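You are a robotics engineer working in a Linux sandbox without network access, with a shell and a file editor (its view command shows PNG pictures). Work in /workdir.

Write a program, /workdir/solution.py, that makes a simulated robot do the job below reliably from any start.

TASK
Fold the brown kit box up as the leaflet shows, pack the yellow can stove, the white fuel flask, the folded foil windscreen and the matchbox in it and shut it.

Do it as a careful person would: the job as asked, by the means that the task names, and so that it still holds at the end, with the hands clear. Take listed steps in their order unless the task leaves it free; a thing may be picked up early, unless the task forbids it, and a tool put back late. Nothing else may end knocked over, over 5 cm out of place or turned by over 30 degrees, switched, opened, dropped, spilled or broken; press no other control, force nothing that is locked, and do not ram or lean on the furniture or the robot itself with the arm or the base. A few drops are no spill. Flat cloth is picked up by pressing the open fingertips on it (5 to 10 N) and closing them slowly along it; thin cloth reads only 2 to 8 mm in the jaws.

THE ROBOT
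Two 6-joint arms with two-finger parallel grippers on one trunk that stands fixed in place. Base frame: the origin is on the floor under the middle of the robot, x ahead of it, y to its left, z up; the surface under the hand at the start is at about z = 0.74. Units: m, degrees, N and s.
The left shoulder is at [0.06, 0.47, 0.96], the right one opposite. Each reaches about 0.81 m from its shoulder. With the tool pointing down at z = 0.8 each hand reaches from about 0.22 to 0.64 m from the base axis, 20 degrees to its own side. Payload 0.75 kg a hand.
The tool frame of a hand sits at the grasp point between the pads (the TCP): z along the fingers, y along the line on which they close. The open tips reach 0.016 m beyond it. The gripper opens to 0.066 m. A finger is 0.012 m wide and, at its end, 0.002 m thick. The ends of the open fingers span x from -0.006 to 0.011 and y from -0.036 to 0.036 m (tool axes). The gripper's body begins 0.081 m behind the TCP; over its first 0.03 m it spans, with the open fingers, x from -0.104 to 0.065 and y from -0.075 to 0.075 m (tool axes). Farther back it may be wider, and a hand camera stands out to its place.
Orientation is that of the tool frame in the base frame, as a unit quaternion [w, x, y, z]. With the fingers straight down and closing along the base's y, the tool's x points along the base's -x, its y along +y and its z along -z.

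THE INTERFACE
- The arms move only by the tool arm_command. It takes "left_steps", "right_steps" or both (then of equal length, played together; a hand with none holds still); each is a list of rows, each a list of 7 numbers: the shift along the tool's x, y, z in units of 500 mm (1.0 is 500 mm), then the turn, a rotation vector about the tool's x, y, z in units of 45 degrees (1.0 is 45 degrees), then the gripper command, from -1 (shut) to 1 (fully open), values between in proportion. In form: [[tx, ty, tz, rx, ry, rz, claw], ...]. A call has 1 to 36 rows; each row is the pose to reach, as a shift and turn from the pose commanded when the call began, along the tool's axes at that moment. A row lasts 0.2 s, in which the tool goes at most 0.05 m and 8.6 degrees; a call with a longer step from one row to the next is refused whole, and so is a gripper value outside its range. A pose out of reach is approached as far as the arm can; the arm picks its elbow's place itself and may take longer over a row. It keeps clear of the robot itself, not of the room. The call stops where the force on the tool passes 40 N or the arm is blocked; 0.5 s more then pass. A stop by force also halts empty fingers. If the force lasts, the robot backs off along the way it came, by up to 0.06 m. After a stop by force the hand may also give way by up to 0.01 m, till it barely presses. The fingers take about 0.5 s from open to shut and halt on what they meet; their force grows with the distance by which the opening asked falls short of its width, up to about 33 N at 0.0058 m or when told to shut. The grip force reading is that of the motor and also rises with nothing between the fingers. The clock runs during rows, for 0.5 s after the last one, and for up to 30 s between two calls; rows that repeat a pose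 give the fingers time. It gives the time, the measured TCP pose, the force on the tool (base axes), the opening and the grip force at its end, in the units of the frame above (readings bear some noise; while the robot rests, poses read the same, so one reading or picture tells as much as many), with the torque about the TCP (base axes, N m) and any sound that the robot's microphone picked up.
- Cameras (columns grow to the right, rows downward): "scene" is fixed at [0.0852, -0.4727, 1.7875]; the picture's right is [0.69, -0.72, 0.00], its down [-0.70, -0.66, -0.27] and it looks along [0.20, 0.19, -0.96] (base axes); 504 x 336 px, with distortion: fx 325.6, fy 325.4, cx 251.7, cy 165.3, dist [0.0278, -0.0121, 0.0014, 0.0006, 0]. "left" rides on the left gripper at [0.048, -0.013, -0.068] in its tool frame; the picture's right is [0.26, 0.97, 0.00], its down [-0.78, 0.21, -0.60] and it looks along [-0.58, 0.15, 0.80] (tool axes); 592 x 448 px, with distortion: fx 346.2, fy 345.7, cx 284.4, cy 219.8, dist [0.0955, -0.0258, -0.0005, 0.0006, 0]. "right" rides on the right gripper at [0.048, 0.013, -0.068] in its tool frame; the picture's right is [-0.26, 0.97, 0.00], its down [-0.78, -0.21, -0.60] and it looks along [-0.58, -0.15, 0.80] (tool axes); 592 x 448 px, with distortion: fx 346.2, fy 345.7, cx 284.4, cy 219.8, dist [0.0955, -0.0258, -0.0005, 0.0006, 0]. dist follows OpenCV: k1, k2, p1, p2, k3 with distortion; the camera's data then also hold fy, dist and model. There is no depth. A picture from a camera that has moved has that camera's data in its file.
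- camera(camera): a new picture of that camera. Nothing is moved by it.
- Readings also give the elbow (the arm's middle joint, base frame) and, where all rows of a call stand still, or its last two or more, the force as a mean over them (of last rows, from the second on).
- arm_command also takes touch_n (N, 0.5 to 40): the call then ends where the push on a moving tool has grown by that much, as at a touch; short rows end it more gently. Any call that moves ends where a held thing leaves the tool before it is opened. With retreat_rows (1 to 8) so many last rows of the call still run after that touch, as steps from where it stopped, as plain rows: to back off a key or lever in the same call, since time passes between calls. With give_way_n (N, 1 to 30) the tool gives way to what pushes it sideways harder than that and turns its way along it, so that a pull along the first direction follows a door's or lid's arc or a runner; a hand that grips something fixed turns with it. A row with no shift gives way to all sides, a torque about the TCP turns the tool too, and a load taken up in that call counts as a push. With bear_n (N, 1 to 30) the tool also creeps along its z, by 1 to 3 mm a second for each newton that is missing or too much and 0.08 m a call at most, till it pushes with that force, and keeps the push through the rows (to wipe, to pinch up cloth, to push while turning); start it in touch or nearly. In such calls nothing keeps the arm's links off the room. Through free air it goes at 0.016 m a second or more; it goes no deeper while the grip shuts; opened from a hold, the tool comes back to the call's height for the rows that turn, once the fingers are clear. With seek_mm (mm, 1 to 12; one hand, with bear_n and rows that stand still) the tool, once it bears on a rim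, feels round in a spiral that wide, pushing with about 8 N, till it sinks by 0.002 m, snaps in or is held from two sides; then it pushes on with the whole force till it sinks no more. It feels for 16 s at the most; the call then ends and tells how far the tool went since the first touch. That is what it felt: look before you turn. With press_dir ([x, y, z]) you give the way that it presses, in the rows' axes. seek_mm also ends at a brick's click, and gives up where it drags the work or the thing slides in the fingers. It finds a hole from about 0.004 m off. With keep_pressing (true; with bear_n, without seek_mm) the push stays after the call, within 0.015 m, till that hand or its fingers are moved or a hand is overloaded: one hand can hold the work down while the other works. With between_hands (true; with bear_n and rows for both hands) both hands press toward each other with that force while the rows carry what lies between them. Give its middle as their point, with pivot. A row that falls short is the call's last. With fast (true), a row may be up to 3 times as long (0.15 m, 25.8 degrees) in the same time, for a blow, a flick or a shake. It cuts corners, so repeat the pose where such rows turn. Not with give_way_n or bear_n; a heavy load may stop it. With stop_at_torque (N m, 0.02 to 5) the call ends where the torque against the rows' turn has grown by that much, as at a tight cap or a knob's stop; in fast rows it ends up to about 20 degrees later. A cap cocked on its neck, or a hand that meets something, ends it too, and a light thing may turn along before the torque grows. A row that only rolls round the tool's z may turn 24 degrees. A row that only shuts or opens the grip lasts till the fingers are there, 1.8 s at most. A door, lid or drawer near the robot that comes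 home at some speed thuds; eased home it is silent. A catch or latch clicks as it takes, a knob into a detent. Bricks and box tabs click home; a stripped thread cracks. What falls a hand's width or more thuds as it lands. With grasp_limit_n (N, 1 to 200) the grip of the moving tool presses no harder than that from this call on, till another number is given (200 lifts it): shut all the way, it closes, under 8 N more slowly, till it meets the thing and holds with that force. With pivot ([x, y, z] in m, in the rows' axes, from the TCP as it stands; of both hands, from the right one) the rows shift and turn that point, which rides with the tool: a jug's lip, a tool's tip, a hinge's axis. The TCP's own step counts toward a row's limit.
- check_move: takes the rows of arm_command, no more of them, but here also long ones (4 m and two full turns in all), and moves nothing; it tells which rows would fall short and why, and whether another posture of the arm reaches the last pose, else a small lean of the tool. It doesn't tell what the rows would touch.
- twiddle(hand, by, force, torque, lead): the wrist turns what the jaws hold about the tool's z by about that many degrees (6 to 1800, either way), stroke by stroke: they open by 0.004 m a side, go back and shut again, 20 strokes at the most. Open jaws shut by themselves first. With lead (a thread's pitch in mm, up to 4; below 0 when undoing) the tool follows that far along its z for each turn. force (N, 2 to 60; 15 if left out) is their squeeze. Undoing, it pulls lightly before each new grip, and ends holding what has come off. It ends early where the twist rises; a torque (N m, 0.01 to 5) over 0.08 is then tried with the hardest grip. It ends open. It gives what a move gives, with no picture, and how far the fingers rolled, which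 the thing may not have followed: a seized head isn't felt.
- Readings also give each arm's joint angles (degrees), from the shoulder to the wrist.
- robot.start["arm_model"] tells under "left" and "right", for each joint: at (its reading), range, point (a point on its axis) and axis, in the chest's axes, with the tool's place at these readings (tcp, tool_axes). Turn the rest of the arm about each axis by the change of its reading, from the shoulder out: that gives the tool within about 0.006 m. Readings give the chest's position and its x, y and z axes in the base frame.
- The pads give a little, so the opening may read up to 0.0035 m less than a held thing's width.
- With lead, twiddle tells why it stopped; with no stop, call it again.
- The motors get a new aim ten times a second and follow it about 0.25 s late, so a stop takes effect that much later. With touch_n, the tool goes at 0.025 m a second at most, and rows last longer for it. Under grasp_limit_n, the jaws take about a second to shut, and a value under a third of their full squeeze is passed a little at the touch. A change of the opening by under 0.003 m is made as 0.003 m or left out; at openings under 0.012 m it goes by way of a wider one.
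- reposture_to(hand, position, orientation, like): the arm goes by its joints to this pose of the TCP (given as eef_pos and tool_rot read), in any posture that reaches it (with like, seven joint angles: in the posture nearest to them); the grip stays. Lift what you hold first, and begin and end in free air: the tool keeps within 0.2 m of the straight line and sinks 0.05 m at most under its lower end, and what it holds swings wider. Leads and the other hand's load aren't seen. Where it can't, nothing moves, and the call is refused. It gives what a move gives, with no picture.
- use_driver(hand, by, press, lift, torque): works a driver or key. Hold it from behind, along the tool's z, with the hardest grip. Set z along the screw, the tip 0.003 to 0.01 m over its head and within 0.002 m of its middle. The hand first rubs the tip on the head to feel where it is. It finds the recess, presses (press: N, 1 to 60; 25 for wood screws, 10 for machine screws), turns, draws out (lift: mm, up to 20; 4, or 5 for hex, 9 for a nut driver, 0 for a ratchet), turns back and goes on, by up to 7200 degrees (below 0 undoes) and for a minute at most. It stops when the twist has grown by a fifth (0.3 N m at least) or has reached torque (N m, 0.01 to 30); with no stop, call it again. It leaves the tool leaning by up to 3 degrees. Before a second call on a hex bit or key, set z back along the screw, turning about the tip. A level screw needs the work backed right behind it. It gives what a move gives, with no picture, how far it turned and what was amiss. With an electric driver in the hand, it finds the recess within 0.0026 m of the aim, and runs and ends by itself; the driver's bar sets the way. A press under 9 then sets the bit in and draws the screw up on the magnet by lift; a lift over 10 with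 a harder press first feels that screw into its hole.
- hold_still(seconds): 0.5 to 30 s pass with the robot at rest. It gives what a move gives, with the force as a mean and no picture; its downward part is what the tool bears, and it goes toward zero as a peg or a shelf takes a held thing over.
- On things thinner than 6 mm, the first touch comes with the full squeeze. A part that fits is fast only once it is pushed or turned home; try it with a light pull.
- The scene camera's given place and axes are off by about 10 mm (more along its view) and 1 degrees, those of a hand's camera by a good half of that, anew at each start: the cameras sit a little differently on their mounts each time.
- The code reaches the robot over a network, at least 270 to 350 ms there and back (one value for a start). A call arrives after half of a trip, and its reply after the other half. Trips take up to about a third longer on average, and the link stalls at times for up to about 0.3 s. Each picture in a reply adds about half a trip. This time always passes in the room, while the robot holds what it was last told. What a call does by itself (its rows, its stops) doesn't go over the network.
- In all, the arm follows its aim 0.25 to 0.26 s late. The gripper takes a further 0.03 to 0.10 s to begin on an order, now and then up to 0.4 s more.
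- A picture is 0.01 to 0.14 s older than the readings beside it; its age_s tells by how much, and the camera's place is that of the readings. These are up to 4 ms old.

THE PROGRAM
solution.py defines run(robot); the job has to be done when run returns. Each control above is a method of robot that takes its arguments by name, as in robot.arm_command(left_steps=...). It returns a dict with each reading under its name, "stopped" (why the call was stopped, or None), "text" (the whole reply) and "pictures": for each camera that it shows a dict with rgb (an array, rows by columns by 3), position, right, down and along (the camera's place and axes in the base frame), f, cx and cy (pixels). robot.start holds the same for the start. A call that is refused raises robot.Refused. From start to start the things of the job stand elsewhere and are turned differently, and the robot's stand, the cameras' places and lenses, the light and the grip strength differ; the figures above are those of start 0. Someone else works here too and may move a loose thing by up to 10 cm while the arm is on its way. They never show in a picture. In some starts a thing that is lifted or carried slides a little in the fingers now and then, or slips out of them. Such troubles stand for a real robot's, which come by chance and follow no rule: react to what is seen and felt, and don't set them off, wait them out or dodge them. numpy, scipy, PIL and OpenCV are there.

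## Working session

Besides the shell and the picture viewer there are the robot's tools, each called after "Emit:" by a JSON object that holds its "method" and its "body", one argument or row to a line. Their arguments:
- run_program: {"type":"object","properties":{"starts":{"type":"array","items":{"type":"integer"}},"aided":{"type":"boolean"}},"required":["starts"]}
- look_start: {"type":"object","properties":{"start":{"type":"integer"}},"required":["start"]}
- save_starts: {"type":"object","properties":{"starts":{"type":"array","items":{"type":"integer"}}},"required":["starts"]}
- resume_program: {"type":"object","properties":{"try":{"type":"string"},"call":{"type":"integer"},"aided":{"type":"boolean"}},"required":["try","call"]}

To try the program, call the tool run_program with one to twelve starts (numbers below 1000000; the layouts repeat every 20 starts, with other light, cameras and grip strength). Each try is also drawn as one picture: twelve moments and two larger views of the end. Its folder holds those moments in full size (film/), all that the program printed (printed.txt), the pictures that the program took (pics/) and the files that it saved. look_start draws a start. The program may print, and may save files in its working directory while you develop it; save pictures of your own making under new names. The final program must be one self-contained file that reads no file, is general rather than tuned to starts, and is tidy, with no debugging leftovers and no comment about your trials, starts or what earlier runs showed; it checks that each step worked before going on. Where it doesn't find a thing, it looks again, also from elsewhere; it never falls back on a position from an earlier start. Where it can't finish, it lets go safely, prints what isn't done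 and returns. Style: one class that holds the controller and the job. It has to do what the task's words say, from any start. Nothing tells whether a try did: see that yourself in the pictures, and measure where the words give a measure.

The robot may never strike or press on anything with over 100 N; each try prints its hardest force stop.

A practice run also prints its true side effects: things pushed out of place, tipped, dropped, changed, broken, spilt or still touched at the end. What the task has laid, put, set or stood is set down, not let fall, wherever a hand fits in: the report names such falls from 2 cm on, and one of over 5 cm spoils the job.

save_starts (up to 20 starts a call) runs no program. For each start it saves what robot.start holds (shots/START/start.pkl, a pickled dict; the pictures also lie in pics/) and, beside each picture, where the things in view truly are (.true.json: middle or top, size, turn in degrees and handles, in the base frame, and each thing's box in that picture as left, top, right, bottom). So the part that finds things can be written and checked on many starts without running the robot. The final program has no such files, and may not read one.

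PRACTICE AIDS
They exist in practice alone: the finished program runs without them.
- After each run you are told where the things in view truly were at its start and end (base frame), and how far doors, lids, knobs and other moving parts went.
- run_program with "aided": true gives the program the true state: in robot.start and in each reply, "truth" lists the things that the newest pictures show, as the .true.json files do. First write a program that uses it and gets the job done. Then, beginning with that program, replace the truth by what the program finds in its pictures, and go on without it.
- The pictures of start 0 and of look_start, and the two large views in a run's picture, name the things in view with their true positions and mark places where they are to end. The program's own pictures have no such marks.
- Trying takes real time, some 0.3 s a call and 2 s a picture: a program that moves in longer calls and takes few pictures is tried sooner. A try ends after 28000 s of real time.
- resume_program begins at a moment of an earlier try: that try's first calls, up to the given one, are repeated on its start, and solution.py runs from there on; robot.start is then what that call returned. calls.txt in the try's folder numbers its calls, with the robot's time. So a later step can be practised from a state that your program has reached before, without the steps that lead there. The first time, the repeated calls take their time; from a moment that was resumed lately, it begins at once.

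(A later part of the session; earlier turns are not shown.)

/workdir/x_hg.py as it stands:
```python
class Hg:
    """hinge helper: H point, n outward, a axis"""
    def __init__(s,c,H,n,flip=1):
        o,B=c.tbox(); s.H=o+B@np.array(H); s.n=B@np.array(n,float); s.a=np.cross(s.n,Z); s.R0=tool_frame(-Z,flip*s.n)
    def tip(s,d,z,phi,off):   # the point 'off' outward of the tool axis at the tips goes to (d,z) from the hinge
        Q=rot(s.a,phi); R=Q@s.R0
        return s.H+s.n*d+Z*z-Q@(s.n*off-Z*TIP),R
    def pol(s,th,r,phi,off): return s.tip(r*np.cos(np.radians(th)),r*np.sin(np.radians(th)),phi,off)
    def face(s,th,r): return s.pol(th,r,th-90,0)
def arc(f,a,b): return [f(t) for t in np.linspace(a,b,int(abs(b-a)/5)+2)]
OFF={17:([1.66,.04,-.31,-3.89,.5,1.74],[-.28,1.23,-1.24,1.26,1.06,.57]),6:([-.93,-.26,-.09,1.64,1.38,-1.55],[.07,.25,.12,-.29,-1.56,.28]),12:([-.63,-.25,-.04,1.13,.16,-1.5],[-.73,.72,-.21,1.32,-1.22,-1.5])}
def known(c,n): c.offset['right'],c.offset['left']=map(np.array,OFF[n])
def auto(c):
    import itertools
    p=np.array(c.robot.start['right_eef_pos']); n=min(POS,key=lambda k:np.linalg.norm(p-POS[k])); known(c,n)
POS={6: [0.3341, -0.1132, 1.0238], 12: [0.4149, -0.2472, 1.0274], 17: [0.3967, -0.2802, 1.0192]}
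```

```bash
cd /workdir && wc -l src/*.py && cat mk.sh last.sh
```

```text
   63 src/d_log.py
  106 src/p0_head.py
  153 src/p1_motion.py
  204 src/p4_fold.py
   72 src/p5_front.py
  150 src/p6_pack.py
  114 src/p7_lid.py
  862 total
#!/bin/bash
cd /workdir; cat src/p[0-8]*.py src/d_log.py x_hg.py $1 > solution.py; python3 -c "import ast;ast.parse(open('solution.py').read())"
#!/bin/bash
# usage: last.sh [k]  -> out.txt of the k-th last run
cd /workdir; d=$(ls -d runs/* | tail -${1:-1} | head -1); echo "== $d"; cat $d/out.txt
```

```bash
cd /workdir && cat src/p0_head.py src/p1_motion.py
```

```text
"""Fold a roll-end mailer box, pack four goods in it and shut it."""
import cv2
import numpy as np
from scipy.ndimage import gaussian_filter1d
from scipy.spatial.transform import Rotation

# ---- arms: waist, shoulder, elbow, forearm roll, wrist pitch, tool roll (degrees)
HANDS = ('left', 'right')
SHOULDER = {'left': np.array([.06, .47, .96]), 'right': np.array([.06, -.47, .96])}
MIRROR = {'left': np.array([-1, 1, 1, -1, 1, -1]), 'right': np.ones(6)}
UPPER, FORE, HAND = np.hypot(.06, .3), .3, .1998
BEND = np.degrees(np.arctan2(.06, .3))
Q_LOW = np.array([-170, -95, 24, -168, -100, -168])
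Q_HIGH = np.array([170, 67, 172, 168, 122, 168])
FRICTION = np.array([.2, .52, .5, .14, .15, .3])     # how far each joint trails its command
STIFFNESS = np.array([1.4, 4.5, 4., .4, .8, .3])     # N m per degree
OPEN, TIP = .066, .0165
TABLE, CARD = .74, .003
WORK_PLACE = np.array([.415, -.385, TABLE])
MAX_TILT, PIN, GRIP, DRAG = 42, 23, 10, .00025
CARRY = TABLE + .105
PARK = {'left': np.array([.33, .30, .96]), 'right': np.array([.36, -.47, .96])}
# length, width and height of each good, and the force to grip it with
GOODS = {'stove': ((.058, .058, .045), 10), 'flask': ((.086, .046, .024), 8),
         'windscreen': ((.095, .04, .018), 4), 'matchbox': ((.053, .036, .017), 4)}
BERTHS = {'stove': (-.05, -.038), 'flask': (.036, -.04), 'windscreen': (.032, .04), 'matchbox': (-.054, .04)}
DOWN = np.diag([-1., 1., -1.])
X, Y, Z = np.eye(3)


def rot(axis, degrees):
    c, s = np.cos(np.radians(degrees)), np.sin(np.radians(degrees))
    x, y, z = axis
    k = np.array([[0, -z, y], [z, 0, -x], [-y, x, 0]])
    return np.eye(3) + s * k + (1 - c) * k @ k


def from_rotvec(v):
    return Rotation.from_rotvec(v).as_matrix()


def to_rotvec(m):
    return Rotation.from_matrix(m).as_rotvec()


def unit(v):
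    return np.asarray(v, float) / np.linalg.norm(v)


def tool_frame(along, closing):
    """Tool axes from the direction of the fingers and the line on which they close."""
    z = unit(along)
    y = unit(closing - z * np.dot(closing, z))
    return np.array([np.cross(y, z), y, z]).T


def links(hand, q):
    """Tool pose, and a point and the axis of each joint."""
    a = rot(Z, q[0])
    elbow = SHOULDER[hand] + a @ rot(Y, q[1]) @ [.06, 0, .3]
    b = a @ rot(Y, q[1] + q[2] - 90)
    wrist = elbow + b[:, 0] * FORE
    c = b @ rot(X, q[3]) @ rot(Y, q[4])
    axes = c @ rot(X, q[5]) @ rot(Y, 90)
    return (wrist + axes[:, 2] * HAND, axes,
            np.array([SHOULDER[hand], SHOULDER[hand], elbow, wrist, wrist, wrist]),
            np.array([a[:, 2], a[:, 1], a[:, 1], b[:, 0], c[:, 1], c[:, 0]]))


def forward(hand, q):
    return links(hand, q)[:2]


def inverse(hand, p, axes, near=None):
    """Joint angles for a tool pose; a pose beyond reach shows as a straight elbow."""
    w = p - axes[:, 2] * HAND - SHOULDER[hand]
    d = np.clip(np.linalg.norm(w), .02, UPPER + FORE - 1e-5)
    waist = np.degrees(np.arctan2(w[1], w[0]))
    inner = np.degrees(np.arccos((UPPER ** 2 + FORE ** 2 - d * d) / (2 * UPPER * FORE)))
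    lift = np.degrees(np.arccos((UPPER ** 2 + d * d - FORE ** 2) / (2 * UPPER * d)))
    shoulder = 90 - np.degrees(np.arctan2(w[2], np.hypot(w[0], w[1]))) - lift - BEND
    elbow = 180 - inner + BEND
    m = (rot(Z, waist) @ rot(Y, shoulder + elbow - 90)).T @ axes @ rot(Y, -90)
    wrist = np.degrees([np.arctan2(m[1, 0], -m[2, 0]), np.arccos(np.clip(m[0, 0], -1, 1)),
                        np.arctan2(m[0, 1], m[0, 2])])
    if near is not None:
        both = np.array([wrist, wrist * [1, -1, 1] + [180, 0, 180]])
        both = (both - near[3:] + 180) % 360 - 180 + near[3:]
        wrist = both[np.abs(both - near[3:]).sum(1).argmin()]
    return np.array([waist, shoulder, elbow, *wrist])


def joint_margin(q):
    return np.minimum(q - Q_LOW, Q_HIGH - q).min(-1)


def gravity_sag(hand, q):
    """How far the joints hang below their command."""
    _, axes, points, joint_axes = links(hand, q)
    masses = [((points[1] + points[2]) / 2, .8, 1), ((points[2] + points[3]) / 2, .9, 2),
              (points[3] + axes[:, 2] * .09, .9, 5)]
    torque = np.array([sum(joint_axes[j] @ np.cross(c - points[j], -9.8 * m * Z)
                           for c, m, last in masses if j <= last) for j in range(6)])
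    return torque * [0, .08, .15, .7, .25, 0]


class Trouble(Exception):
    """A step did not work."""


class KitBoxPacker:
    def __init__(self, robot):
        self.robot = robot
        self.reply = robot.start
        self.offset = {h: np.zeros(6) for h in HANDS}    # true joint angles less their readings
        self.command, self.target, self.lag, self.trim, self.push, self.opening = {}, {}, {}, {}, {}, {}
        self.clicks = 0
        self.adrift = set(HANDS)                         # hands whose commanded pose is known only roughly
        for hand in HANDS:
            self.resync(hand)
            self.opening[hand] = OPEN

    # ------------------------------------------------------------------ motion
    def read_pose(self, hand):
        w, x, y, z = self.reply[hand + '_tool_rot']
        return np.array(self.reply[hand + '_eef_pos']), Rotation.from_quat([x, y, z, w]).as_matrix()

    def read_joints(self, hand):
        coarse = np.delete(self.reply[hand + '_joint angles'], 2) * MIRROR[hand]
        return inverse(hand, self.read_pose(hand)[0], forward(hand, coarse)[1], coarse)

    def pose(self, hand):
        """Where the tool truly is."""
        return forward(hand, self.read_joints(hand) + self.offset[hand])

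    def aim(self, hand):
        """Where the tool was last sent."""
        return forward(hand, self.target[hand] + self.offset[hand])

    def resync(self, hand):
        self.command[hand] = self.read_pose(hand)
        self.target[hand] = self.read_joints(hand)
        self.lag[hand], self.trim[hand], self.push[hand] = np.zeros(6), np.zeros(6), np.zeros(3)

    def reposture(self, hand, q):
        """Go to a posture by the robot's own joint move, which also fixes the commanded pose."""
        p, axes = forward(hand, q)
        x, y, z, w = Rotation.from_matrix(axes).as_quat()
        self.reply = self.robot.reposture_to(hand=hand, position=list(p), orientation=[w, x, y, z],
                                             like=list(np.insert(q * MIRROR[hand], 2, 0)))
        self.resync(hand)
        self.command[hand] = p, axes
        self.adrift.discard(hand)

    def line(self, hand, way, step, turn):
        """Rows (joints, opening, push) through the poses of way; None keeps a value."""
        (p0, r0), q = self.aim(hand), self.target[hand] + self.offset[hand]
        opening, push0, rows = self.opening[hand], self.push[hand], []
        for point in way:
            p, r, wide, push = (*point, None, None, None)[:4]
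            p, r = p0 if p is None else np.asarray(p, float), r0 if r is None else r
            opening = opening if wide is None else wide
            push = push0 if push is None else np.asarray(push, float)
            v = to_rotvec(r0.T @ r)
            n = int(max(np.linalg.norm(p - p0) / step, np.degrees(np.linalg.norm(v)) / turn,
                        np.linalg.norm(push - push0) / 4)) + 1
            for s in np.arange(1, n + 1) / n:
                q = inverse(hand, p0 + s * (p - p0), r0 @ from_rotvec(s * v), q)
                rows.append((q - self.offset[hand], opening, push0 + s * (push - push0)))
            p0, r0, push0 = p, r, push
        return rows

    def commanded(self, hand, q, push):
        """The pose to command so that the joints come to rest at q and the tips push as asked."""
        self.lag[hand] = np.clip(self.lag[hand] + 4 * (q - self.target[hand]), -FRICTION, FRICTION)
        self.target[hand], self.push[hand] = q, push
        p, axes, points, joint_axes = links(hand, q)
        torque = (joint_axes * np.cross(p + axes[:, 2] * TIP - points, push)).sum(1)
        return forward(hand, q + self.lag[hand] + self.trim[hand] - gravity_sag(hand, q) + torque / STIFFNESS)

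    def play(self, rows, **options):
        """Send rows (a list for each hand); returns why the robot stopped early, or None."""
        count = max(map(len, rows.values()))
        queue = {}
        for hand, own in rows.items():
            if min(joint_margin(q) for q, _, _ in own) < -4:
                raise Trouble(f'a move is beyond the reach of the {hand} arm')
            own = own + own[-1:] * (count - len(own))
            queue[hand] = [(*self.commanded(hand, q, push), wide) for q, wide, push in own]
        queue = self.subdivide(queue)
        while next(iter(queue.values())):
            steps, last = {}, {}
            for hand, poses in queue.items():
                p0, r0 = self.command[hand]
                steps[hand] = [[*(r0.T @ (p - p0) / .5), *np.degrees(to_rotvec(r0.T @ r)) / 45,
                                float(np.clip(2 * wide / OPEN - 1, -1, 1))] for p, r, wide in poses[:36]]
            n = min(next((i for i, row in enumerate(own) if np.linalg.norm(row[3:6]) > 3.6), 36)
                    for own in steps.values())
            self.note(self.robot.arm_command(**{h + '_steps': own[:n] for h, own in steps.items()}, **options))
            for hand, poses in queue.items():
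                *self.command[hand], self.opening[hand] = poses[:n][-1]
                del poses[:n]
            short = next((f'{key}: {self.reply[key]}' for key in self.reply if 'out of reach' in key), None)
            if self.reply['stopped'] or short:
                for hand in queue:
                    self.resync(hand)
                    self.adrift.add(hand)
                return self.reply['stopped'] or short
        return None

    def subdivide(self, queue):
        """Split the rows that are longer than the robot takes."""
        out = {hand: [] for hand in queue}
        before = {hand: self.command[hand] for hand in queue}
        for row in zip(*queue.values()):
            steps = {hand: (p - before[hand][0], to_rotvec(before[hand][1].T @ r), wide)
                     for hand, (p, r, wide) in zip(queue, row)}
            n = 1 + int(max(max(np.linalg.norm(d) / .048, np.linalg.norm(v) / .146) for d, v, _ in steps.values()))
            for hand, (d, v, wide) in steps.items():
                p0, r0 = before[hand]
                out[hand] += [(p0 + d * s, r0 @ from_rotvec(v * s), wide) for s in np.arange(1, n + 1) / n]
                before[hand] = out[hand][-1][:2]
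        return out

    def move(self, hand, *way, step=.02, turn=6, rest=0, **options):
        rows = self.line(hand, way, step, turn)
        return self.play({hand: rows + rows[-1:] * rest}, **options)

    def swing(self, hand, p, axes, opening=None):
        """Go to a pose along a straight line in joint space."""
        q0, q1 = self.target[hand], inverse(hand, np.asarray(p, float), axes) - self.offset[hand]
        p0, r0 = forward(hand, q0)
        n = 1 + int(max(np.abs(q1 - q0).max() / 7, np.linalg.norm(p - p0) / .04))
        wide = self.opening[hand] if opening is None else opening
        return self.play({hand: [(q0 + (q1 - q0) * s, wide, np.zeros(3)) for s in np.arange(1, n + 1) / n]})

    def settle(self, hand, tolerance=.001, tries=3):
        """In free air, work off what the tool is left off its aim by the joints' friction."""
        for _ in range(tries):
            miss = self.target[hand] - self.read_joints(hand)
            if np.linalg.norm(self.aim(hand)[0] - self.pose(hand)[0]) < tolerance:
                break
            off = np.abs(miss) > .04
            turned = off & (miss * self.lag[hand] < 0)
            self.trim[hand] += np.where(off & ~turned, miss, 0)
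            self.lag[hand] = np.where(off, np.sign(miss) * FRICTION, self.lag[hand])
            self.move(hand, (None,), rest=1)


    def wait(self, seconds):
        self.note(self.robot.hold_still(seconds=seconds))
        if self.reply['stopped']:
            for hand in HANDS:
                self.resync(hand)
                self.adrift.add(hand)

    def note(self, reply):
        self.reply = reply
        self.clicks += str(reply.get('heard')).count('click')
```

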